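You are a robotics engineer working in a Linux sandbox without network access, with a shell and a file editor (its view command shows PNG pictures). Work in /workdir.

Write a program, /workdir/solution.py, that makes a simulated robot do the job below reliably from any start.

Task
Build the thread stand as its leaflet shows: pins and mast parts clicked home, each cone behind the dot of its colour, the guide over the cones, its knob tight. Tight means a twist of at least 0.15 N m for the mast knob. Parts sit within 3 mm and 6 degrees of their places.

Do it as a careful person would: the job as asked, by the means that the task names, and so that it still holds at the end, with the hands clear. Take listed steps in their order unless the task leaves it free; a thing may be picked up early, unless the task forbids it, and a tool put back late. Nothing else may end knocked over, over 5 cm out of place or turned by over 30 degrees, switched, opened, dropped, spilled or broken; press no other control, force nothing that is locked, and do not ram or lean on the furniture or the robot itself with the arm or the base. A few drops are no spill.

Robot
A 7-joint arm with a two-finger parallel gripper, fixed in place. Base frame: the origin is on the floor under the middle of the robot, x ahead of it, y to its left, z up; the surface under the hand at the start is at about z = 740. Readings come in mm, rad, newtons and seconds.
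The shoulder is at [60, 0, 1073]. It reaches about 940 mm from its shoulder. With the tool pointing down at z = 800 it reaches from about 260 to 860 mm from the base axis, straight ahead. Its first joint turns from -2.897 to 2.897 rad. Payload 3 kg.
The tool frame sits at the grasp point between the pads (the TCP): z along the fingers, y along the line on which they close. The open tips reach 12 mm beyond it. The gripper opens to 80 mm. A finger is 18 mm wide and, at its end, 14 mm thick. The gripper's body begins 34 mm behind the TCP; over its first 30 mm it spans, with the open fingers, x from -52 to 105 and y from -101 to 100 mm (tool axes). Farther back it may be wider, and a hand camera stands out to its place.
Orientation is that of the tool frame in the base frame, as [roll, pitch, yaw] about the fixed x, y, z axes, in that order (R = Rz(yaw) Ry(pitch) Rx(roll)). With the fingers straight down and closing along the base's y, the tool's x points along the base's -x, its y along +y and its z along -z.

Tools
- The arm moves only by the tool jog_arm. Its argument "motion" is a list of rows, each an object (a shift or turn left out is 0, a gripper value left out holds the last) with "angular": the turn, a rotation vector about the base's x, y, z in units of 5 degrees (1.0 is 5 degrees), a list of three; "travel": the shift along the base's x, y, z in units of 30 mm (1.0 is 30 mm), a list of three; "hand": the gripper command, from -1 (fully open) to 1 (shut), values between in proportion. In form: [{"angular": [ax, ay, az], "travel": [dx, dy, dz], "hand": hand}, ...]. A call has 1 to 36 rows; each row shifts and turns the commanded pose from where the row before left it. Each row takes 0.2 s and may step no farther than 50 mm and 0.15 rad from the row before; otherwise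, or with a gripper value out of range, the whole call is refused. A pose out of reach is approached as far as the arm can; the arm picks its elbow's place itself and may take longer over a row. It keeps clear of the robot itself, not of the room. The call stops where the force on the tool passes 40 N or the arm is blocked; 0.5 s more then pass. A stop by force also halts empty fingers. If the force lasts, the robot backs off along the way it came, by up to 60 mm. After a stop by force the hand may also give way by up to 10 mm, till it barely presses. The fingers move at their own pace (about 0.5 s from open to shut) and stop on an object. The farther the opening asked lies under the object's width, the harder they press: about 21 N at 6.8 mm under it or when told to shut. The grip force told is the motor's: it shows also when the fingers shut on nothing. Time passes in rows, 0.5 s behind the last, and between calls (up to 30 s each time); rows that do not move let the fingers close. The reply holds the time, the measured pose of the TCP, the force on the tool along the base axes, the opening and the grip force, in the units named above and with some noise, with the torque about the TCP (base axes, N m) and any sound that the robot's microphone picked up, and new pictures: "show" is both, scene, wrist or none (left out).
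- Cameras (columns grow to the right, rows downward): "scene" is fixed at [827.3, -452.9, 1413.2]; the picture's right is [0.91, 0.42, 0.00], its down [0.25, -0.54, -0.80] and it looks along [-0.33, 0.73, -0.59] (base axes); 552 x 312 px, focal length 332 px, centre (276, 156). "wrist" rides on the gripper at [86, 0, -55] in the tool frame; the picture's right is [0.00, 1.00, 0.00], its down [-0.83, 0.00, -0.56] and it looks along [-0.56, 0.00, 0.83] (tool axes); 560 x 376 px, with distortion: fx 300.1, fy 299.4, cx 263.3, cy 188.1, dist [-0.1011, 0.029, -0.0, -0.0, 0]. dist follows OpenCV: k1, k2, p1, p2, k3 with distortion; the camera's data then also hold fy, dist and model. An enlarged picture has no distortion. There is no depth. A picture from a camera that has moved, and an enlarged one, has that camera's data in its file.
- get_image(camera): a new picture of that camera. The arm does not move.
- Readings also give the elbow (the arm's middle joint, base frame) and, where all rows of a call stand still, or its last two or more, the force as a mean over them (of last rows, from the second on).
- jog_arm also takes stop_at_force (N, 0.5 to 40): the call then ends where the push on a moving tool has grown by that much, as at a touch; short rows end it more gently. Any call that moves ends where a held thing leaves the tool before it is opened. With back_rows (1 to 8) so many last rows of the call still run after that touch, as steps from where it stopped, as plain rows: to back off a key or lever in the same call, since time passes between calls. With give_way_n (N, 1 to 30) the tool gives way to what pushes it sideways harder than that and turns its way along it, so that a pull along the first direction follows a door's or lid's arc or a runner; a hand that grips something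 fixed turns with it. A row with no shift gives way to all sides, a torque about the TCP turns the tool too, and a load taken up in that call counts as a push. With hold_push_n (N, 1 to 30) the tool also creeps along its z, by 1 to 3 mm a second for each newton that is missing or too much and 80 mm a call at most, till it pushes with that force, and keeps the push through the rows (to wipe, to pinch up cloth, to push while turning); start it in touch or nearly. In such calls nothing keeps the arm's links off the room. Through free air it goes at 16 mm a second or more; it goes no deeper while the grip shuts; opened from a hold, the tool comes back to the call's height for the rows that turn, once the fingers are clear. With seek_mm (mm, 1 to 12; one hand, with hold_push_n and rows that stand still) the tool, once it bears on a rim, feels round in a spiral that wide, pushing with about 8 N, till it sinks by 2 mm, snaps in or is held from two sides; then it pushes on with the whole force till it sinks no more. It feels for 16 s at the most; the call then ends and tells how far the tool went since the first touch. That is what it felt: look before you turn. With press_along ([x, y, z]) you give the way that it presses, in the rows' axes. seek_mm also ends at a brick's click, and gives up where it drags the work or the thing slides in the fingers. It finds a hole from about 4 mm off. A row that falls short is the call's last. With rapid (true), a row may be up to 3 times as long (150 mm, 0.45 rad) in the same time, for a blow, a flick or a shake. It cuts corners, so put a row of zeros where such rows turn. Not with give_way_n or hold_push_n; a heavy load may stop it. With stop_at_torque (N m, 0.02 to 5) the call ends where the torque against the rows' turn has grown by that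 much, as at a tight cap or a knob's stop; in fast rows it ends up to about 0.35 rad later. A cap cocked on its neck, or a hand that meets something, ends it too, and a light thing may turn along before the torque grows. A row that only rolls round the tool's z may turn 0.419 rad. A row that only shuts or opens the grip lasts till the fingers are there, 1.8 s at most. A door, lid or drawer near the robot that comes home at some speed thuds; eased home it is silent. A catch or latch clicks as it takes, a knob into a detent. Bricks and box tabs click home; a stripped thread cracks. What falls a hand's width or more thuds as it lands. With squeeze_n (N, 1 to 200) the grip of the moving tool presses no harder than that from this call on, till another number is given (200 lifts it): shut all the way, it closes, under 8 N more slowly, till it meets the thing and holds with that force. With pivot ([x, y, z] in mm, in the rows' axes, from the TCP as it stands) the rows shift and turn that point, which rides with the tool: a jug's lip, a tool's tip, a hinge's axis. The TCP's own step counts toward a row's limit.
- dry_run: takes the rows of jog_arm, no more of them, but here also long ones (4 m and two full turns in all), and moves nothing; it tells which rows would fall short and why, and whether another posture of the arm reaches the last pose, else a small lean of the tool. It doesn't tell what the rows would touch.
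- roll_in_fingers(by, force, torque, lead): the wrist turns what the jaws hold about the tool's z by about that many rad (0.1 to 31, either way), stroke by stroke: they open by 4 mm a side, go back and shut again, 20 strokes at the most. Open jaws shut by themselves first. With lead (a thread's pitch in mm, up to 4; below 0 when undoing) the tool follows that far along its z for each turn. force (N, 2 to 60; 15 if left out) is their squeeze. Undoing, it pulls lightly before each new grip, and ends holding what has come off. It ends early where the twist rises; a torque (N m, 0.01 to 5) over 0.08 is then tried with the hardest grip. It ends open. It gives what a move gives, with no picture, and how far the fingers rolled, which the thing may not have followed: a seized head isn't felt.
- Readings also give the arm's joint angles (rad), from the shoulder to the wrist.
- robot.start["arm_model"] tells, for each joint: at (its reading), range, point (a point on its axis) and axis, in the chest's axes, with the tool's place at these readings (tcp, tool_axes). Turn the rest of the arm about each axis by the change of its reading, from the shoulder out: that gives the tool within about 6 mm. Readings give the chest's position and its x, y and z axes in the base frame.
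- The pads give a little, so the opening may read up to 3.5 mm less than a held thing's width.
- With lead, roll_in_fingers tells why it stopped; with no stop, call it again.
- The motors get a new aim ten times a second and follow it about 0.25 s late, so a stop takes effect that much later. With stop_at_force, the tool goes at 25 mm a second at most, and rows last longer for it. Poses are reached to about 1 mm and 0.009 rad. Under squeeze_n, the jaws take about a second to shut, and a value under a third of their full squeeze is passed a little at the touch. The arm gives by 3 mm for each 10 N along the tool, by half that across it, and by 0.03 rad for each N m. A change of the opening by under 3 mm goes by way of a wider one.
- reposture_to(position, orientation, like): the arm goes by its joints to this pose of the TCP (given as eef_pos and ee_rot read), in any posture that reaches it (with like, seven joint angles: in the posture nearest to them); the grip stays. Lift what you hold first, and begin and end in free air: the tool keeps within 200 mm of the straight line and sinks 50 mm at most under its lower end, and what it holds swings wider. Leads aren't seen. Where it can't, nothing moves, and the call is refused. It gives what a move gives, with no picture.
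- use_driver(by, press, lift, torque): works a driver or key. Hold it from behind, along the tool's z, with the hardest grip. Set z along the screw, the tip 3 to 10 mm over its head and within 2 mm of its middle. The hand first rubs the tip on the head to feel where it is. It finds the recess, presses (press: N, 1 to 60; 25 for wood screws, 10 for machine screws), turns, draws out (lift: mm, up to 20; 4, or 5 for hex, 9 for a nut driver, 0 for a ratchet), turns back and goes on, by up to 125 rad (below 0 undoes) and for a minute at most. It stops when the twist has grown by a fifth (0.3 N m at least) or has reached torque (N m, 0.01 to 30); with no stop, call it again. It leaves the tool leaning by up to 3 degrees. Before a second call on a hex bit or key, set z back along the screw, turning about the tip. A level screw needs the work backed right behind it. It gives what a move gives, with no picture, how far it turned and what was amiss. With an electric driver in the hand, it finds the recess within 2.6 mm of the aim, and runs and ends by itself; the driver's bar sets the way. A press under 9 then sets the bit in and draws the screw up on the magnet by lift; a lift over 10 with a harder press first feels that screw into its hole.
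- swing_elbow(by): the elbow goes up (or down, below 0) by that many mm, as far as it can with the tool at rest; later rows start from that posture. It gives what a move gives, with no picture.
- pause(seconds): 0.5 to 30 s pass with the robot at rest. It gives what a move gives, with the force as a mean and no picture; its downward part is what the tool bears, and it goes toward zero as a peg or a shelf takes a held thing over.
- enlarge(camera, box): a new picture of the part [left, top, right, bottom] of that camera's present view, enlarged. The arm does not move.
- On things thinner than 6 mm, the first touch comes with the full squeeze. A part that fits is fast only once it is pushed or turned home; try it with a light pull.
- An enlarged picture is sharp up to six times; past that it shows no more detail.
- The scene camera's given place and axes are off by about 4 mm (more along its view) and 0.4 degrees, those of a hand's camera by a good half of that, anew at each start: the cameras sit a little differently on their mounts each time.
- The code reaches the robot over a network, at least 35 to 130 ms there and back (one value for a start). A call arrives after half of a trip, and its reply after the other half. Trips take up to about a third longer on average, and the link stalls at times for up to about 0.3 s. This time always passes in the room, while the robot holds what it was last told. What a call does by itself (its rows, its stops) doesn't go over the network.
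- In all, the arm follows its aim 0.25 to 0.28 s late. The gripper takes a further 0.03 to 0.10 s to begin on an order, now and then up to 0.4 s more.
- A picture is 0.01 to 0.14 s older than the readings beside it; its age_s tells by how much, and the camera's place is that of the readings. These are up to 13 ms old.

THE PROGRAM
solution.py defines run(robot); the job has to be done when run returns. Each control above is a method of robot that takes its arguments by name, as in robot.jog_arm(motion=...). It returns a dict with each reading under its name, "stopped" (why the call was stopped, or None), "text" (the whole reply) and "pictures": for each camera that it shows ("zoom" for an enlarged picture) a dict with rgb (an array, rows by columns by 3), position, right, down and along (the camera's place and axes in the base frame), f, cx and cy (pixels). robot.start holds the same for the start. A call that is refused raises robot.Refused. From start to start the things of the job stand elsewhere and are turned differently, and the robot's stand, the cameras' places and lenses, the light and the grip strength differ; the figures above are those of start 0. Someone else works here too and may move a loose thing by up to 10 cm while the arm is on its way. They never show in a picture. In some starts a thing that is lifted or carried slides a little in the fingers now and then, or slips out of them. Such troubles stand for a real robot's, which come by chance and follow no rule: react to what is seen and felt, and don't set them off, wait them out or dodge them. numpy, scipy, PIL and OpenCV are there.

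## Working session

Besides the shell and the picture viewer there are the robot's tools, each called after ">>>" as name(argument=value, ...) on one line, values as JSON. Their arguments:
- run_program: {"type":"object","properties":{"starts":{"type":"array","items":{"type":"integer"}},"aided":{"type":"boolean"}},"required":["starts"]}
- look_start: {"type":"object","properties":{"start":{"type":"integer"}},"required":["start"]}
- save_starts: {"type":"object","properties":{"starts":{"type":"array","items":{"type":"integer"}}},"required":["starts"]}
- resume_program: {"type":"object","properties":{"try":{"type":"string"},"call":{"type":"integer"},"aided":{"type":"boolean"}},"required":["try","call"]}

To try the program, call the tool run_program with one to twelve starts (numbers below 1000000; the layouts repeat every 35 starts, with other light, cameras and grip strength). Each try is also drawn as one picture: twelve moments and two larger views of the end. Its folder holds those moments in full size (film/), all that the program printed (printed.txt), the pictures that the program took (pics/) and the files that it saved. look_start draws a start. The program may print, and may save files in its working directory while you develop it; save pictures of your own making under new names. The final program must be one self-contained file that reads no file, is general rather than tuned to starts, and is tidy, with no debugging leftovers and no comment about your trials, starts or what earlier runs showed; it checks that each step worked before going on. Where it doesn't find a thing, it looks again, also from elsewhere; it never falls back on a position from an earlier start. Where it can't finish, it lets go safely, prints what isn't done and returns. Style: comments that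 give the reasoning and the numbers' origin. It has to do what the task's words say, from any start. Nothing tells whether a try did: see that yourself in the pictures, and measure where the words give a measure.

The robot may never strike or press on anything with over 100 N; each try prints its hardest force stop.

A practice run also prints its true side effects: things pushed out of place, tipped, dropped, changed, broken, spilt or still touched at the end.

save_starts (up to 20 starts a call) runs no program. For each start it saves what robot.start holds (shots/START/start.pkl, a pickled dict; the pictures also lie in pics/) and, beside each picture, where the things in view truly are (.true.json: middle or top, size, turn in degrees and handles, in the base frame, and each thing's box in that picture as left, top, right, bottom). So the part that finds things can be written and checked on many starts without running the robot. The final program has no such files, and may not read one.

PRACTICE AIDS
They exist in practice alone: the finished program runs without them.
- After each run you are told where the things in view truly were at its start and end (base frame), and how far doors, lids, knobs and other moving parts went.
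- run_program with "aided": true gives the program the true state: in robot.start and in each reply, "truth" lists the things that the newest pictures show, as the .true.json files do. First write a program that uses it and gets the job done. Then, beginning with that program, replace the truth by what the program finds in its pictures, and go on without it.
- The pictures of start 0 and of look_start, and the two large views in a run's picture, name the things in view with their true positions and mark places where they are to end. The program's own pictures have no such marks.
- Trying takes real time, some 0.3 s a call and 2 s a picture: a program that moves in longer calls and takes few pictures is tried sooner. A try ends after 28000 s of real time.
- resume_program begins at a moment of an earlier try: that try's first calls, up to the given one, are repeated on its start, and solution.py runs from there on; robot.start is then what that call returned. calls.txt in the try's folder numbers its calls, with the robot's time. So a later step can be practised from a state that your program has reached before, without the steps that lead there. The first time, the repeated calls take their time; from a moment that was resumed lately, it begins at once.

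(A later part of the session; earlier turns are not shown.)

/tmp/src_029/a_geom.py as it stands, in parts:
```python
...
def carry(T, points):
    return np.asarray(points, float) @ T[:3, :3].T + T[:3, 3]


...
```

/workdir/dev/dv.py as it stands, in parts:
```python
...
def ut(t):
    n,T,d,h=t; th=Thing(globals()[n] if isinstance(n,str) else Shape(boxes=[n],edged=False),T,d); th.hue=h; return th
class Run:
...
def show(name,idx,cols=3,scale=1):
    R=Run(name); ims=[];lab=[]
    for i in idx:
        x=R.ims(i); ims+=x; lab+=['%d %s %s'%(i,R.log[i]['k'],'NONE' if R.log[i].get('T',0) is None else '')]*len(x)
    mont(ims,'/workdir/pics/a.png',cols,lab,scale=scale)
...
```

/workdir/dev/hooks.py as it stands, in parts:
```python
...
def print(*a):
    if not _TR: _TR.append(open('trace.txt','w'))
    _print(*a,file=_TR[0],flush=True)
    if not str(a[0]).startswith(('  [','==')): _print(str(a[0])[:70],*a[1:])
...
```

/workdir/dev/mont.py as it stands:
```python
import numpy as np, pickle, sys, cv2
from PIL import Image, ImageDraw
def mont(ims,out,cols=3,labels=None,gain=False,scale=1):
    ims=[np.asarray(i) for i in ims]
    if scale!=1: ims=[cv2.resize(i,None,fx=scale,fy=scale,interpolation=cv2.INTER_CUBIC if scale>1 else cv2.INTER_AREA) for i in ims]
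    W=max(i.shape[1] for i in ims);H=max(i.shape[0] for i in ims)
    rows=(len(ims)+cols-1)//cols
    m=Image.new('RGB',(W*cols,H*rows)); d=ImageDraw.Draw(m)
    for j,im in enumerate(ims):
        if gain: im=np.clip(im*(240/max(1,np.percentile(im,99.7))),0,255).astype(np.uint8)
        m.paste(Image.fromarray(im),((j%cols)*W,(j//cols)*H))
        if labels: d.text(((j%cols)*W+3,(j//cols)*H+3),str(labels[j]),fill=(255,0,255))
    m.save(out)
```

```bash
cd /workdir; grep -vE "target|discover [0-4] " runs/030_start22/trace.txt | cut -c1-170 | awk '!/NONE/ || n++<6' | grep -v " plan " | head -120; cat runs/030_start22/printed.txt | tail -20
```

```text
== 0 pin None cpu 58 ['219', '194']
  [43 78s] locate 6 PIN 1 q0.77 [202.5  74.8 -24.5] d [-0.2  0.1 -0. ] tilt 0.0 TRUE [-0.4  0.2 -0.2] 0 -45.0 y125
  [46 83s] locate 8 PIN 1 q0.74 [202.7  75.  -24.5] d [ 0.3 -0.  -0. ] tilt 0.0 TRUE [-0.7  0.2 -0.2] 0 -45.0 y179
  [46 83s] locate 9 PIN 2 q0.77 [202.6  75.  -24.5] d [ 0.   0.1 -0. ] tilt 0.0 TRUE [-0.7  0.1 -0.2] 0 -45.0 y-173
  [49 90s] locate 11 PIN 1 q0.74 [202.9  75.1 -24.5] d [ 0.2 -0.2  0. ] tilt 0.0 TRUE [-0.9  0.2 -0.2] 0 -45.0 y-2
  [49 90s] locate 12 PIN 2 q0.74 [202.7  75.2 -24.5] d [0.  0.2 0. ] tilt 0.0 TRUE [-0.9  0.  -0.2] 0 -45.0 y-1
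  [52 93s] locate 14 PIN 1 q0.74 [202.8  75.2 -24.5] d [-0. -0. -0.] tilt 0.0 TRUE [-0.9  0.1 -0.2] 0 -45.0 y34
  [52 93s] locate 15 PIN 2 q0.76 [202.7  75.2 -24.5] d [-0.  0. -0.] tilt 0.0 TRUE [-0.9  0.  -0.2] 0 -45.0 y51
  [62 104s] held 17 q78/82 foot [  7.6   0.  102.2] d [-0.3  0.  -1.1] turn 0.2 w8.1 TRUE [ 0.7 -0.3  0.3] 0 -45.0 y52
  [65 108s] DEV DROP row 5 of 8 [ 13.5  28.1 128. ]
pin: the held thing left the tool
  [73 115s] held 18 q71/71 foot [  9.6  -0.1 130.1] d [ 2.  -0.1 27.9] turn 0.1 w7.4 TRUE [ 1.2 -0.1 -0.9] 0 7.0 y19
  [79 119s] held 20 q69/69 foot [  9.4  -0.1 129.9] d [-0.2 -0.1 -0.2] turn 0.1 w7.4 TRUE [ 0.8  0.2 -0.9] 0 7.0 y18
  [89 130s] press 4 {}  foot [-97.1   2.3  -9.5] F [-0.2 -1.   2.9] 
  [90 130s] ! jog_arm stopped in row 36: it sank and bears again, or is held from two sides; the commanded pose is now the measured one heard: snap at [486.2 379.  884.6]
  [90 141s] press 8 {'rows': 36, 'seek_mm': 4} {'snap'} foot [-98.7  -0.2 -18.7] F [ 0.2  1.7 -0.6] stopped in row 36: it sank and bears again, or is held from two sides;
  [91 143s] press 14 {} {'snap'} foot [-98.2   1.9 -20.2] F [ 0.1 -0.4 13. ] 
== 1 pin None cpu 63 ['219', '195']
  [96 150s] locate 23 PIN 1 q0.78 [252.9  74.3 -24.5] d [-0.  -0.3  0. ] tilt 0.0 TRUE [ 0.1  0.9 -0.2] 0 -45.0 y-0
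  [99 156s] locate 25 PIN 1 q0.75 [252.6  74.7 -24.5] d [ 0.1  0.5 -0. ] tilt 0.0 TRUE [ 0.   0.4 -0.2] 0 -45.0 y138
  [99 156s] locate 26 PIN 2 q0.79 [252.5  74.7 -24.5] d [-0. -0.  0.] tilt 0.0 TRUE [ 0.1  0.4 -0.2] 0 -45.0 y15
  [115 173s] held 28 q71/73 foot [ -8.6  -0.4 102.4] d [-0.5 -0.7  0.2] turn 0.3 w8.4 TRUE [ 0.3  1.  -0.7] 0 -45.0 y-163
  [118 176s] DEV DROP row 3 of 7 [131.1  47.1 125.5]
pin: the held thing left the tool
  [126 183s] held 29 q65/68 foot [-10.7  -0.2 126.1] d [-2.   0.2 23.7] turn 0.1 w8.0 TRUE [ 0.1  0.8 -1.2] 0 -23.0 y104
  [132 187s] held 31 q69/69 foot [-10.8   0.1 126. ] d [-0.1  0.3 -0.1] turn 0.1 w8.0 TRUE [-0.2  0.2 -1.1] 0 -23.0 y130
  [142 198s] press 4 {}  foot [-30.8   2.4  -8.1] F [-0.1  0.3  3.6] 
  [143 198s] ! jog_arm stopped in row 36: it sank and bears again, or is held from two sides; the commanded pose is now the measured one heard: snap at [533.8 333.5 881.4
  [143 209s] press 8 {'rows': 36, 'seek_mm': 4} {'snap'} foot [-33.3  -0.6 -18.2] F [ 0.3  0.8 -0.5] stopped in row 36: it sank and bears again, or is held from two sides
  [144 212s] press 14 {} {'snap'} foot [-32.7   2.2 -19.3] F [-0.7 -1.4 14. ] 
== 2 pin None cpu 66 ['219', '195']
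  [149 218s] locate 34 PIN 1 q0.74 [302.7  74.6 -24.5] d [ 0.2  0.2 -0. ] tilt 0.0 TRUE [-0.5  0.8 -0.2] 0 -45.0 y-122
  [152 222s] locate 36 PIN 1 q0.83 [302.3  74.5 -24.5] d [-0.3  0.3 -0. ] tilt 0.0 TRUE [-0.2  0.5 -0.2] 0 -45.0 y-132
  [152 222s] locate 37 PIN 2 q0.80 [302.7  74.6 -24.5] d [ 0.3 -0.3  0. ] tilt 0.0 TRUE [-0.5  0.8 -0.2] 0 -45.0 y-138
  [164 235s] held 39 q84/85 foot [ -0.3   0.2 103.1] d [-0.4 -0.6  0.7] turn 0.3 w8.5 TRUE [-0.3 -0.2 -0.7] 0 -45.0 y-18
  [167 239s] DEV DROP row 5 of 7 [111.8  19.7 130.3]
pin: the held thing left the tool
  [173 244s] held 40 q62/79 foot [ -0.9   0.3 131. ] d [-0.5  0.1 27.8] turn 0.3 w7.5 TRUE [-0.5 -0.1 -0.9] 0 -31.0 y-10
  [179 248s] held 42 q74/80 foot [ -0.7   0.4 131. ] d [0.2 0.1 0. ] turn 0.1 w7.5 TRUE [ 0.2 -0.7 -0.6] 1 -31.0 y164
  [182 253s] press 4 {}  foot [35.8  1.1 -8.9] F [ 0.  -0.7  2.7] 
  [183 253s] ! jog_arm stopped in row 36: it sank and bears again, or is held from two sides; the commanded pose is now the measured one heard: snap at [583.6 287.2 886.2
  [183 263s] press 8 {'rows': 36, 'seek_mm': 4} {'snap'} foot [ 35.8   2.  -17.9] F [-0.6 -0.5  1.2] stopped in row 36: it sank and bears again, or is held from two sides
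  [184 266s] press 14 {} {'snap'} foot [ 36.1   4.2 -19.3] F [-0.4 -0.1 12.7] 
== 3 pin None cpu 68 ['219', '195']
  [189 273s] locate 45 PIN 1 q0.78 [352.8  74.  -24.5] d [ 0.1 -0.  -0. ] tilt 0.0
  [192 277s] locate 47 PIN 1 q0.75 [352.5  74.3 -24.5] d [ 0.1  0.4 -0. ] tilt 0.0
  [192 277s] locate 48 PIN 2 q0.78 [352.5  74.4 -24.5] d [ 0.1  0.  -0. ] tilt 0.0
  [204 290s] held 50 q82/82 foot [  8.3  -0.8 102. ] d [-0.2  0.1  0.2] turn 0.1 w8.2
  [207 293s] DEV DROP row 1 of 12 [351.4  75.5 155. ]
pin: the held thing left the tool
  [219 310s] discover 51 pin True 0/1 [] [30, 30, 29, 27] 72s
  [243 367s] discover 52 pin True 1/1 [(-531, -233, -29, 90)] [48, 33, 33, 30] 317s
  [245 401s] ! reposture_to the force on the tool passed its limit at 40 N (the readings are from after the stop); the commanded pose is now the measured one  at [-12.4 4
  [247 403s] locate 53 PIN 1 q0.00 [-592.8 -231.8  -28.4] d [0. 0. 0.] tilt 90.1
pin: it is not where it was
  [251 407s] ! jog_arm stopped in row 2: the force on the tool passed its limit at 40 N (the readings are from after the stop); the commanded pose is now the measured one
  [252 408s] ! jog_arm stopped in row 2: the force on the tool passed its limit at 40 N (the readings are from after the stop); the commanded pose is now the measured one
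  [261 422s] discover 54 pin True 0/1 [] [40, 40, 35, 35] 18s
  [285 464s] discover 55 pin True 1/1 [(-306, -233, -30, 90)] [49, 49, 46, 46] 251s
CRASH Traceback (most recent call last):
  File "solution.py", line 2424, in run
    try: _run(_Robot(robot))
         ~~~~^^^^^^^^^^^^^^^
  File "solution.py", line 2280, in run
    job.build()
    ~~~~~~~~~^^
  File "solution.py", line 2418, in _b
    for k in ONLY: self.fit(self.steps[k])
                   ~~~~~~~~^^^^^^^^^^^^^^^
  File "solution.py", line 2384, in _f
                                                                                                                                                                          
  File "solution.py", line 2114, in fit
    if not self.persist(step.part, attempt, 14):
           ~~~~~~~~~~~~^^^^^^^^^^^^^^^^^^^^^^^^
  File "solution.py", line 2072, in persist
    self.recover(part)
    ~~~~~~~~~~~~^^^^^^
  File "solution.py", line 2063, in recover
    bench.hunt(part)
    ~~~~~~~~~~^^^^^^
  File "solution.py", line 1673, in hunt
    self.inspect(thing)
    ~~~~~~~~~~~~^^^^^^^
  File "solution.py", line 1521, in inspect
    self.go_see(carry(thing.T, thing.shape.core), 270, 64, [thing.middle - view.eye for view in views])
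    ~~~~~~~~~~~^^^^^^^^^^^^^^^^^^^^^^^^^^^^^^^^^^^^^^^^^^^^^^^^^^^^^^^^^^^^^^^^^^^^^^^^^^^^^^^^^^^^^^^^
  File "solution.py", line 1488, in go_see
    return self.travel(T, opening)
           ~~~~~~~~~~~^^^^^^^^^^^^
  File "solution.py", line 1466, in travel
    self.arm.move(*way, opening=opening, step=step if len(way) == 1 else 45.0)
    ~~~~~~~~~~~~~^^^^^^^^^^^^^^^^^^^^^^^^^^^^^^^^^^^^^^^^^^^^^^^^^^^^^^^^^^^^^
  File "solution.py", line 678, in move
    stopped = self.follow(poses, **options)
  File "solution.py", line 669, in follow
    if self.jog(rows[first:first + 36], **options)["stopped"]:
       ~~~~~~~~^^^^^^^^^^^^^^^^^^^^^^^^^^^^^^^^^^^
  File "solution.py", line 2411, in _j
    return _jog(self,rows,**k)
  File "solution.py", line 650, in jog
    return self.note(self.robot.jog_arm(motion=rows, **options))
                     ~~~~~~~~~~~~~~~~~~^^^^^^^^^^^^^^^^^^^^^^^^
  File "solution.py", line 2373, in g
    if _time.process_time()>CPU_LIMIT: raise RuntimeError('dev cpu limit')
                                       ^^^^^^^^^^^^^^^^^^^^^^^^^^^^^^^^^^^
RuntimeError: dev cpu limit

    return self.travel(T, opening)
           ~~~~~~~~~~~^^^^^^^^^^^^
  File "solution.py", line 1466, in travel
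    self.arm.move(*way, opening=opening, step=step if len(way) == 1 else 45.0)
    ~~~~~~~~~~~~~^^^^^^^^^^^^^^^^^^^^^^^^^^^^^^^^^^^^^^^^^^^^^^^^^^^^^^^^^^^^^
  File "solution.py", line 678, in move
    stopped = self.follow(poses, **options)
  File "solution.py", line 669, in follow
    if self.jog(rows[first:first + 36], **options)["stopped"]:
       ~~~~~~~~^^^^^^^^^^^^^^^^^^^^^^^^^^^^^^^^^^^
  File "solution.py", line 2411, in _j
    return _jog(self,rows,**k)
  File "solution.py", line 650, in jog
    return self.note(self.robot.jog_arm(motion=rows, **options))
                     ~~~~~~~~~~~~~~~~~~^^^^^^^^^^^^^^^^^^^^^^^^
  File "solution.py", line 2373, in g
    if _time.process_time()>CPU_LIMIT: raise RuntimeError('dev cpu limit')
                                       ^^^^^^^^^^^^^^^^^^^^^^^^^^^^^^^^^^^
RuntimeError: dev cpu limit
```

```bash
cd /workdir; grep -E "40 N" runs/030_start22/trace.txt | sed 's/(the readings.*measured one//' | cut -c1-250; ls runs/030_start22 runs/030_start22/film; cat runs/030_start22/calls.txt | sed -n 240,256p | cut -c1-260
cat > /tmp/q1.py <<'E'
exec(open('/workdir/dev/dv.py').read())
R=Run('030_start22')
for j in R.joints:
    if 238<=j[0]<=256: print(j[0],np.array(j[1]),carry(np.linalg.inv(R.frame),np.array(j[1])),np.degrees(j[3]).round())
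print(R.frame)
for n,tr in R.truth:
    if n>205:
        print(n,[(t['name'],np.round(carry(np.linalg.inv(R.frame),np.array(t['centre']))),t['tilt']) for t in tr if 'pin' in t['name'] and 'rack' not in t['name']])
E
OMP_NUM_THREADS=1 python3 /tmp/q1.py | cut -c1-330
```

```text
  [245 401s] ! reposture_to the force on the tool passed its limit at 40 N   at [-12.4 482.5 920.7] F [ 0.6 -0.4 -0.1] w 80.0 
  [251 407s] ! jog_arm stopped in row 2: the force on the tool passed its limit at 40 N   at [-11.7 483.  957.5] F [ 2.2 -2.6  0.1] w 80.0 
  [252 408s] ! jog_arm stopped in row 2: the force on the tool passed its limit at 40 N   at [ -9.6 484.5 959.9] F [ 0.2  0.2 -0.1] w 80.0 
runs/030_start22:
calls.txt
film
film.png
log.pkl
pics
pics.pkl
printed.txt
solution.py
trace.txt

runs/030_start22/film:
00_0s.png
01_18s.png
02_77s.png
03_95s.png
04_113s.png
05_149s.png
06_175s.png
07_221s.png
08_263s.png
09_310s.png
10_438s.png
11_497s.png
240 363.4 s get_image
241 366.0 s jog_arm
242 367.1 s pause
243 367.1 s get_image
244 400.7 s jog_arm
245 402.0 s reposture_to
246 403.0 s pause
247 403.1 s enlarge
248 404.3 s pause
249 405.8 s jog_arm
250 407.2 s jog_arm
251 408.2 s jog_arm
252 409.1 s jog_arm
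253 411.1 s jog_arm
254 412.2 s pause
255 412.2 s get_image
256 416.5 s jog_arm
238 [ 726.3    5.6 1058.4] [333.91 -97.93 285.29] [ 5. 33. -9. 72. 12. 91. 25.]
239 [ 726.3    5.6 1058.4] [333.91 -97.93 285.29] [ 5. 33. -9. 72. 12. 91. 25.]
241 [ 530.9  172.3 1060.5] [  77.77 -116.91  287.39] [ 18.   1.  -1. 117.   8.  76.  29.]
242 [ 530.9  172.4 1060.6] [  77.7  -116.84  287.49] [ 18.   1.  -1. 117.   8.  76.  29.]
244 [ -9.9 482.4 922. ] [-524.74 -276.95  148.91] [ 57.   7.  40. 135.   2.  45.  36.]
245 [-12.4 482.5 920.7] [-526.59 -278.63  147.61] [ 62.   7.  34. 135.   4.  44.  34.]
246 [-11.7 482.1 920.6] [-525.81 -278.43  147.51] [ 62.   7.  34. 135.   4.  45.  34.]
248 [-11.7 482.1 920.6] [-525.81 -278.43  147.51] [ 62.   7.  34. 135.   4.  45.  34.]
249 [-12.2 482.4 920.1] [-526.38 -278.56  147.01] [ 62.   7.  34. 135.   4.  44.  34.]
250 [-13.1 481.  954.3] [-526.03 -280.19  181.21] [ 62.   2.  35. 134.   7.  50.  32.]
251 [-11.7 483.  957.5] [-526.44 -277.78  184.41] [ 62.   2.  35. 133.   8.  51.  32.]
252 [ -9.6 484.5 959.9] [-526.01 -275.24  186.81] [ 61.   2.  35. 133.   9.  52.  32.]
253 [  16.3  520.6 1000.9] [-532.99 -231.36  227.81] [ 57.   5.  31. 124.  24.  61.  60.]
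254 [  16.1  520.7 1000.9] [-533.2  -231.43  227.81] [ 57.   5.  31. 124.  24.  61.  60.]
256 [ 79.9 452.1 981.7] [-439.6  -235.31  208.61] [ 58. -10.  29. 143.   7.  46. -53.]
[[  0.71   0.7   -0.   557.88]
 [ -0.7    0.71  -0.   310.11]
 [  0.     0.     1.   773.11]
 [  0.     0.     0.     1.  ]]
213 [('spool pin', array([-97.,   2.,  44.]), 0), ('spool pin', array([-32.,   1.,  44.]), 0), ('spool pin', array([35.,  2., 43.]), 1)]
216 [('spool pin', array([-97.,   2.,  44.]), 0), ('spool pin', array([-32.,   1.,  44.]), 0), ('spool pin', array([35.,  2., 43.]), 1)]
219 [('spool pin', array([-97.,   2.,  44.]), 0), ('spool pin', array([-32.,   1.,  44.]), 0), ('spool pin', array([35.,  2., 43.]), 1)]
222 [('spool pin', array([-97.,   2.,  44.]), 0), ('spool pin', array([-32.,   1.,  44.]), 0), ('spool pin', array([35.,  2., 43.]), 1)]
225 [('spool pin', array([-97.,   2.,  44.]), 0), ('spool pin', array([-32.,   1.,  44.]), 0), ('spool pin', array([35.,  2., 43.]), 1)]
228 [('spool pin', array([-97.,   2.,  44.]), 0), ('spool pin', array([-32.,   1.,  44.]), 0), ('spool pin', array([35.,  2., 43.]), 1)]
231 [('spool pin', array([-97.,   2.,  44.]), 0), ('spool pin', array([-32.,   1.,  44.]), 0), ('spool pin', array([35.,  2., 43.]), 1)]
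234 [('spool pin', array([-97.,   2.,  44.]), 0), ('spool pin', array([-32.,   1.,  44.]), 0), ('spool pin', array([35.,  2., 43.]), 1)]
237 [('spool pin', array([-97.,   2.,  44.]), 0), ('spool pin', array([-32.,   1.,  44.]), 0), ('spool pin', array([35.,  2., 43.]), 1)]
240 [('spool pin', array([-97.,   2.,  44.]), 0), ('spool pin', array([-32.,   1.,  44.]), 0), ('spool pin', array([35.,  2., 43.]), 1)]
243 [('spool pin', array([-97.,   2.,  44.]), 0), ('spool pin', array([-32.,   1.,  44.]), 0), ('spool pin', array([35.,  2., 43.]), 1)]
247 [('spool pin', array([-97.,   2.,  44.]), 0), ('spool pin', array([-32.,   1.,  44.]), 0), ('spool pin', array([35.,  2., 43.]), 1)]
255 [('spool pin', array([-97.,   2.,  44.]), 0), ('spool pin', array([-32.,   1.,  44.]), 0), ('spool pin', array([35.,  2., 43.]), 1)]
258 [('spool pin', array([-97.,   2.,  44.]), 0), ('spool pin', array([-32.,   1.,  44.]), 0), ('spool pin', array([35.,  2., 43.]), 1)]
261 [('spool pin', array([-97.,   2.,  44.]), 0), ('spool pin', array([-32.,   1.,  44.]), 0), ('spool pin', array([35.,  2., 43.]), 1)]
264 [('spool pin', array([-97.,   2.,  44.]), 0), ('spool pin', array([-32.,   1.,  44.]), 0), ('spool pin', array([35.,  2., 43.]), 1)]
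267 [('spool pin', array([-97.,   2.,  44.]), 0), ('spool pin', array([-32.,   1.,  44.]), 0), ('spool pin', array([35.,  2., 43.]), 1)]
270 [('spool pin', array([-97.,   2.,  44.]), 0), ('spool pin', array([-32.,   1.,  44.]), 0), ('spool pin', array([35.,  2., 43.]), 1)]
273 [('spool pin', array([-97.,   2.,  44.]), 0), ('spool pin', array([-32.,   1.,  44.]), 0), ('spool pin', array([35.,  2., 43.]), 1)]
276 [('spool pin', array([-97.,   2.,  44.]), 0), ('spool pin', array([-32.,   1.,  44.]), 0), ('spool pin', array([35.,  2., 43.]), 1)]
279 [('spool pin', array([-97.,   2.,  44.]), 0), ('spool pin', array([-32.,   1.,  44.]), 0), ('spool pin', array([35.,  2., 43.]), 1)]
282 [('spool pin', array([-97.,   2.,  44.]), 0), ('spool pin', array([-32.,   1.,  44.]), 0), ('spool pin', array([35.,  2., 43.]), 1)]
285 [('spool pin', array([-97.,   2.,  44.]), 0), ('spool pin', array([-32.,   1.,  44.]), 0), ('spool pin', array([35.,  2., 43.]), 1)]
```

View /workdir/runs/030_start22/film.png

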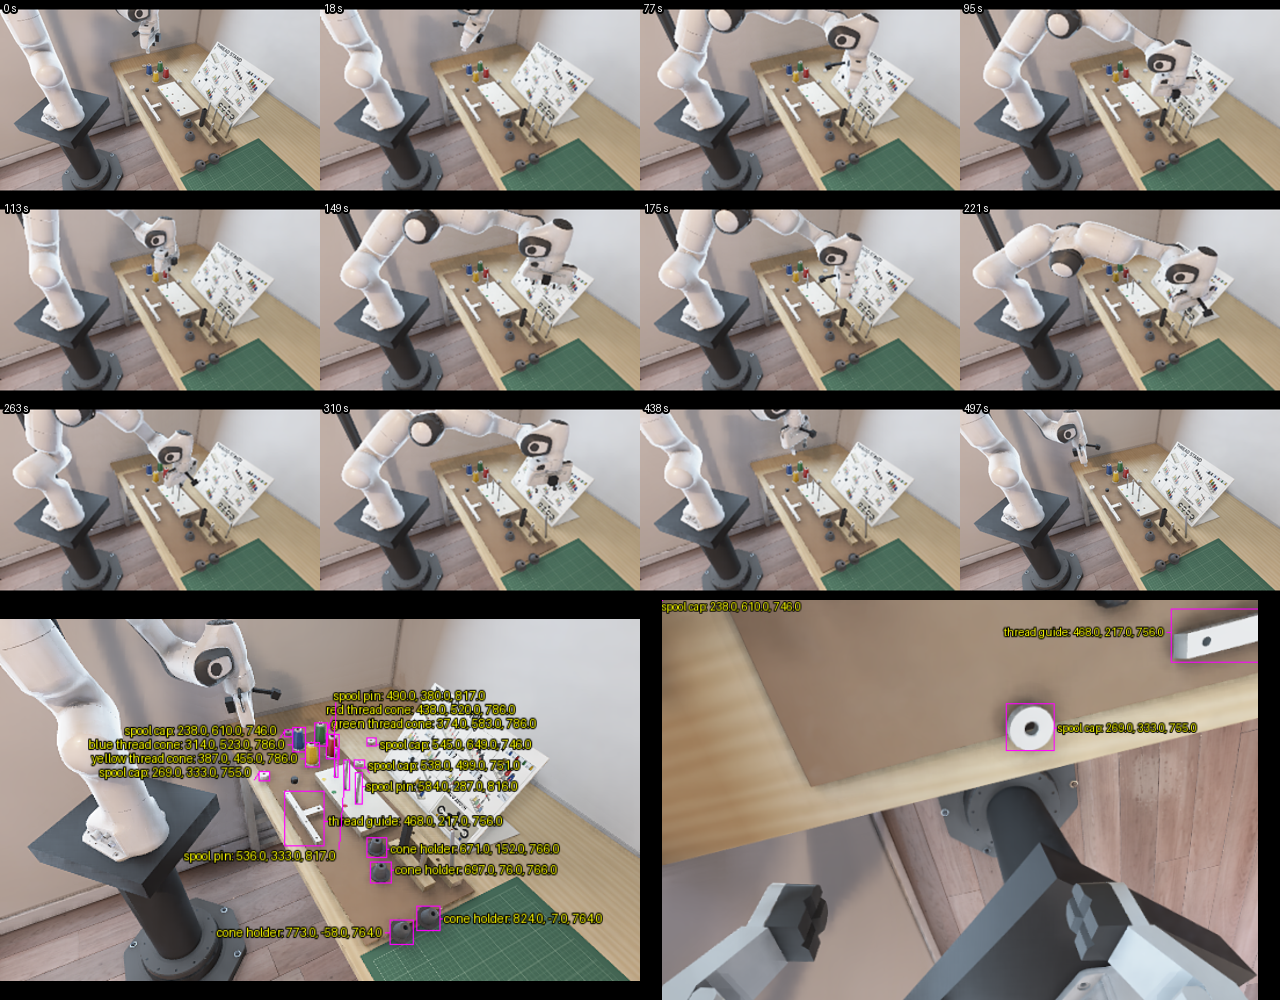

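```bash
cd /workdir; cat > /tmp/q2.py <<'E'
exec(open('/workdir/dev/dv.py').read())
R=Run('030_start22')
B=ut(R.log[51]['floors'][1]).T
print(carry(np.linalg.inv(B),ut(R.log[52]['found'][0]).middle),carry(np.linalg.inv(B),ut(R.log[55]['found'][0]).middle))
show('030_start22',[51],cols=3)
E
OMP_NUM_THREADS=1 python3 /tmp/q2.py; cat src/g_find.py
```

```text
[-533.41 -193.31   -4.23] [-307.96 -192.44   -5.3 ]
CONVINCING = 0.42   # real parts show over half of their edges, chance likenesses under a third


def ground(points, floors):
    """The height of what lies under the points: bench, board, plate or rack."""
    height = np.full(points.shape[:-1], BENCH)
    for floor in floors:
        local = carry(np.linalg.inv(floor.T), points)[..., :2]
        height[box_distance(local, floor.shape.low[:2], floor.shape.high[:2]) < 0] = floor.T[2, 3] + floor.shape.height
    return height


def leanings(part, T, floors):
    """The turns that a part near T may have when it doesn't rest level.

    A toppled one may slope either way, and a slim one lean in its slot. A small one may stand half on an
    edge of the board, which is 9 thick.
    """
    if T[2, 2] < 0.7:
        across = np.cross(T[:3, 2], Z) + 1e-6 * X
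        return [turn(Z, yaw) @ turn(across, slope) @ T[:3, :3] for yaw in (-2, 0, 2) for slope in range(-12, 13, 3)]
    if part in SLIM:
        return [turn(turn(Z, way) @ X, 3.5) @ swing(T[:3, 2], Z) @ T[:3, :3] for way in range(0, 360, 45)]
    downhill = lattice((-1, 0, 1), (-1, 0, 1), [0]) @ floors[1].T[:3, :3].T
    heights = ground(T[:3, 3] + downhill * (part.high[0] + 15), floors)
    slope = -(heights - heights.mean()) @ downhill
    if part not in (CAP, HOLDER, KNOB) or np.ptp(heights) < 1:
        return []
    return [turn(np.cross(Z, way), np.degrees(np.arcsin(9 / (share * part.high[0]))))
            for way in downhill if way.any() and angle(way, slope) < 50 for share in (1.0, 1.35, 2.0)]


def propped(part, T, floors):
    """A toppled part's turn when it lies across a step: the slope that brings its middle lowest."""
    way = unit(T[:3, 2] * (1, 1, 0))
    along = np.linspace(-0.5, 0.5, 21) * part.height
    slopes = np.arange(-30, 31, 2.0)
    heights = ground(carry(T, part.middle) + np.outer(along, way), floors) - np.outer(np.tan(np.radians(slopes)), along)
    return turn(np.cross(way, Z), slopes[np.argmin(heights.max(1) + 0.01 * np.abs(slopes))]) @ T[:3, :3]


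def rests(part, axes, toppled):
    """The ways in which a part may rest on level ground."""
    if toppled:
        # In steps that move its ends by about 4 mm.
        yaws = np.linspace(0, 360, 4 * int(0.2 * part.size), endpoint=False)
        ways = [turn(Z, yaw) @ turn(X, tilt) for tilt in part.lies for yaw in (yaws if tilt < 180 else [0])]
    elif part is GUIDE:
        ways = [turn(Z, yaw) for yaw in range(0, 360, 5)]
    else:
        ways = [turn(Z, yaw) for yaw in range(0, 90, 30 if part.sides else 90)]
    return [axes @ R for R in ways]


def centred(part, middle, ways):
    return [pose(middle - R @ part.middle, R) for R in ways]


def coloured(part, T, views):
    """The share of the part's body that has its colour, over the views that show it."""
    core, paint = carry(T, part.core), part.paint_at(T)
    shares = [[]]
    for view in views:
        pixels = view.project(core)
        pixels = pixels[view.shows(pixels) & ~hidden(core, view.eye, view.screen)]
        shares.append(view.sample(view.paint(paint), pixels) if paint else np.ones(len(pixels)))
    shares = np.concatenate(shares)
    return shares.mean() if len(shares) > 8 else 0.0


def likenesses(part, views, spots, floors, known, toppled):
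    """For each spot, the pose within 15 of it that looks most like the part, best first."""
    ways = rests(part, floors[1].T[:3, :3], toppled)
    cell = lattice(*[np.linspace(-15, 15, 7 if part is GUIDE else 11)] * 2, [0])
    guesses = []
    for spot in spots if ways else ():
        middles, paint = spot + cell, part.paint_at(ways[0])
        middles[:, 2] = ground(middles, floors) + ((part.middle - part.hull) @ ways[0][2]).max()
        near = [view for view in views if view.shows(view.project(middles)).mean() > 0.5]
        # The plate is as white as the guide, and too small to hold it unseen.
        if not near or part is GUIDE and middles[:, 2].max() > PLATE_TOP:
            continue
        # Across a step, a toppled part's middle is up to 16 over the ground.
        stepped = toppled and np.ptp(ground(spot + cell * part.height / 30, floors)) > 1
        probes = np.vstack([middles + up * Z for up in ((0, 8, 16) if stepped else [0])])
        fills = [view.sample(view.paint(paint), view.project(probes)) if paint else np.ones(1) for view in near]
        if np.max(fills) < 0.6:
            continue
        free = [k for k, view in enumerate(near) if not hidden(middles[::10], view.eye, known).all()]
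        if free and np.mean([fills[k] for k in free], 0).max() > 0.5:
            poses = centred(part, spot, ways if toppled or part in SLIM else ways + leanings(part, pose(spot), floors))
            if stepped:
                slopes = [propped(part, T, floors) for T in poses if abs(T[2, 2]) < 0.9]
                poses += centred(part, spot, [R for R in slopes if not np.isclose(R[2, 2], ways[0][2, 2])])
            guesses += search(part, poses, cell, [near[k] for k in free], keep=1, floors=floors)
    return [Thing(part, T, 2.0) for _, T in sorted(guesses, key=lambda guess: -guess[0])]


def discover(part, views, spots, floors, known, count, fallen=False, phantoms=()):
    """Up to count parts of a kind that the views show around the spots (30 mm apart) and that aren't known yet.

    What stands at a rack stands in it; a fallen part may also stand on it, or lie anywhere.
    phantoms: likenesses that have come to nothing; one in the same place has to be much better to count.
    """
    if not part.paint:
        views = [view.unexplained([thing for thing in known if thing is not floors[0]]) for view in views]
    for view in views:
        view.screen = known

    def vacant(thing, others):
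        # Core points lie 3 mm inside the part, so they can't be right next to another one.
        # Heights are less sure: a part may seem sunk into what it rests on.
        core = carry(thing.T, part.core)
        return all((other.distance(core) < (-2 if other in under else 2)).mean() < 0.25 for other in others)

    fits = []
    for under, toppled in [(floors[:3], False)] + fallen * [(floors, False), (floors, True)]:
        others, tried = [thing for thing in known if thing not in floors[len(under):]], []
        for thing in likenesses(part, views, spots, under, known, toppled):
            new = all(math.dist(thing.middle, middle) > 7 for middle in tried)
            if new and len(tried) < 2 * count + 5 and vacant(thing, others):
                tried.append(thing.middle)
                near = [view for view in views if view.shows(view.project(carry(thing.T, part.core))).mean() > 0.3]
                thing.T, quality = locate(thing, near, under, span=4, ends=True)
                if vacant(thing, others):
                    fits.append((quality - 0.15 * sum(not vacant(thing, [other]) for other in phantoms), thing))
    things = []
    for quality, thing in sorted(fits, key=lambda fit: -fit[0]):
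        if len(things) < count and quality > CONVINCING and vacant(thing, things):
            things.append(thing)
    return things


def evidence(part, T, views, weigh):
    """How far a pose is borne out: each edge point adds up to a half if it is found, and takes that off if not.

    weigh: gives the weights from a view, the points on the part and their edges' normals in the picture.
    """
    total = 0.0
    for view in views:
        points, found, normals, strength = view.match(part, T, 0.7)
        error = ((found - view.project(carry(T, points))) * normals).sum(1) / view.scale(carry(T, part.middle))
        total += weigh(view, points, normals) @ (strength / (1 + (error / 0.6) ** 4) - 0.5)
    return total


def flipped(part, T):
    return T @ nudged(np.eye(4), np.radians([0, 0, 0, 0, 180, 0]), part.middle)


def endwise(part, T, views):
    """A slim part's sides fit anywhere along it and either way round: the pose that its ends speak for."""
    def at_ends(view, points, normals):
        return np.abs(points[:, 2] - part.middle[2]) > part.height / 2 - (8 if part is PIN else 22)

    return max((shifted(U, by * T[:3, 2]) for U in (T, flipped(part, T)) for by in range(-24, 25)),
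               key=lambda U: evidence(part, U, views, at_ends))


def bore_shows(T, views):
    """The knob's outline is the same either way up, but its bore is a dark spot in its underside.

    Above 0 if the views bear out the pose, below 0 if they show the knob the other way up.
    """
    circle = np.array([turn(Z, by) @ X for by in range(0, 360, 30)])
    vote = 0.0
    for view, (z, outward) in itertools.product(views, ((1.7, -1), (KNOB.height, 1))):
        face = carry(T, np.stack([circle, 6 * circle]) + z * Z)
        facing = outward * unit(view.eye - face[0, 0]) @ T[:3, 2]
        if facing > 0.3 and view.shows(view.project(face)).all() and not hidden(face[0], view.eye, view.screen).any():
            middle, rim = np.median(view.sample(view.smooth(0.7), view.project(face)).mean(-1), 1)
            vote += outward * facing * (middle / rim - 0.85)    # a bore has under 3/4 of its rim's brightness
    return vote


def locate(thing, views, floors=(), span=6.0, ends=False):
    """A part's exact pose within span of where it is thought to be, and how well that fits the views.

    A picture says little about range, so a pose that rests level on the floors (or, without any, keeps
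    its height) is preferred to a freely fitted one, which has to fit clearly better.
    ends: whether it is still open which way round, and where along itself, a toppled slim part lies.
    """
    part, T = thing.shape, thing.T
    tilt = angle(T[:3, 2], Z)
    rest = min([0] + part.lies, key=lambda rest: abs(rest - tilt))
    level = swing(T[:3, 2], turn(Z, bearing(T[:3, 2])) @ turn(Y, rest) @ Z) @ T[:3, :3]
    if rest == 0 and part in SLIM:
        floors = ()    # a rack or the stand holds it
    steps = np.arange(-span, span + 0.1, 1.0)
    shifts = lattice(steps, steps, [0])

    def fits(guesses, slack):
        return [refine(part, guess, views, slack, reach=(2, 1.5, 1, 0.7, 0.5)) for guess in guesses]

    def best_places(ways, **options):
        return [guess for _, guess in search(part, centred(part, thing.middle, ways), shifts, views,
                                             blur=0.8, floors=floors, **options)]

    # Thin steel looks much the same anywhere along the line of sight, so several places are tried.
    guesses = best_places([level], peaks=1 if part.paint else 3)
    guesses += [] if floors else centred(part, thing.middle, [level])
    best = max(fits(guesses, (4, 4, 0.01, 0.01, 0.01, 10)), key=lambda fit: fit[1], default=(T, 0.0))
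    if floors or part in SLIM and best[1] < 0.6:
        guesses = [T, best[0]] + best_places(leanings(part, T, floors), keep=2)
        aslant = max(fits(guesses, (4, 4, 2, 10, 10, 10) if floors else (4, 4, 0.01, 2, 2, 10)), key=lambda fit: fit[1])
        if aslant[1] > best[1] + (0.07 if floors else 0.12):
            best = aslant
        # On level ground, a slight tilt of a squat part can only be the fit's error.
        T = best[0]
        if part in SQUAT and angle(T[:3, 2], Z) < 12 and not np.ptp(ground(carry(T, part.hull), floors)):
            best = centred(part, carry(T, part.middle), [swing(T[:3, 2], Z) @ T[:3, :3]])[0], best[1]
    if ends and rest and part in SLIM and best[1] > 0.25:
        best, = fits([endwise(part, best[0], views)], (1, 1, 0.5, 1, 1, 1))
    T, quality = best
    share = coloured(part, T, views)
    if rest and not part.paint:
        # Highlight and shadow blur the outline of lying steel, but it is grey from end to end.
        return T, 1.25 * quality * share ** 2
    # Coloured shade can spoil the colour test, so a very good fit may do without it.
    return T, quality * min(1.0, 0.65 + 0.7 * share)


def held(load, tool, views):
    """Where a part now sits in the fingers, in the tool frame, or None if it doesn't show there.

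    The flat pads centre it and keep its axis in their plane. In that plane it can swing, and slide
    under its weight. A shift along the camera's line of sight wouldn't show, so none is fitted.
    """
    part = load.shape
    axis = unit(load.T[:3, 2] * (1, 0, 1))
    grip = np.r_[part.grip[:2], min(part.grip[2], np.linalg.inv(load.T)[2, 3])] if part in SLIM else part.grip
    frame = pose(carry(load.T, grip) * (1, 0, 1), np.c_[np.cross(Y, axis), Y, axis])
    spin = bearing(frame[:3, :3].T @ load.T[:3, 0])
    R = turn(Z, spin - wrap(spin, 90))
    views = [view.within(tool @ frame) for view in views]

    def fit(T, slide, swing=0.3):
        return refine(part, T, views, (0.01, 0.3, slide, 0.3, swing, 1), reach=(1.5, 1, 0.7, 0.5), about=grip)

    before = fit(pose(-R @ grip, R), 0.01)[0]
    down = unit(-(tool @ frame)[2, :3] * (1, 0, 1))
    slid = max(0.0, frame[:3, 3] @ frame[:3, :3] @ down)

    def telling(T):
        """Only those edges tell of a slide that it moves: the part's ends, not its sides."""
        def moved(view, points, normals):
            return (unit(view.project(carry(T, points) + down) - view.project(carry(T, points))) * normals).sum(1) ** 2
        return evidence(part, T, views, moved)

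    # Most often it hasn't moved since the last look: a slide has to win by two edge points.
    slide = max(np.arange(-slid - 6, 34 - slid, 0.7),
                key=lambda by: telling(shifted(before, by * down)) - min(abs(by), 2))
    best = fit(shifted(before, slide * down), 1)
    swings = [nudged(before, np.radians([0, 0, 0, 0, by, 0]), grip) for by in range(-48, 49, 2)]
    for _, T in search(part, swings, np.outer(np.arange(-3, 21), down), views, blur=0.8, keep=2, peaks=2):
        swung = fit(T, 2, 3)
        # Faint steel fits a slight swing about as well as none, and a wide one may fit lines in the background.
        if swung[1] > best[1] + (0.08 if part.paint else 0.22) + 0.01 * angle(swung[0][:3, 2], before[:3, 2]):
            best = swung
    return frame @ best[0] if best[1] > 0.3 else None
```

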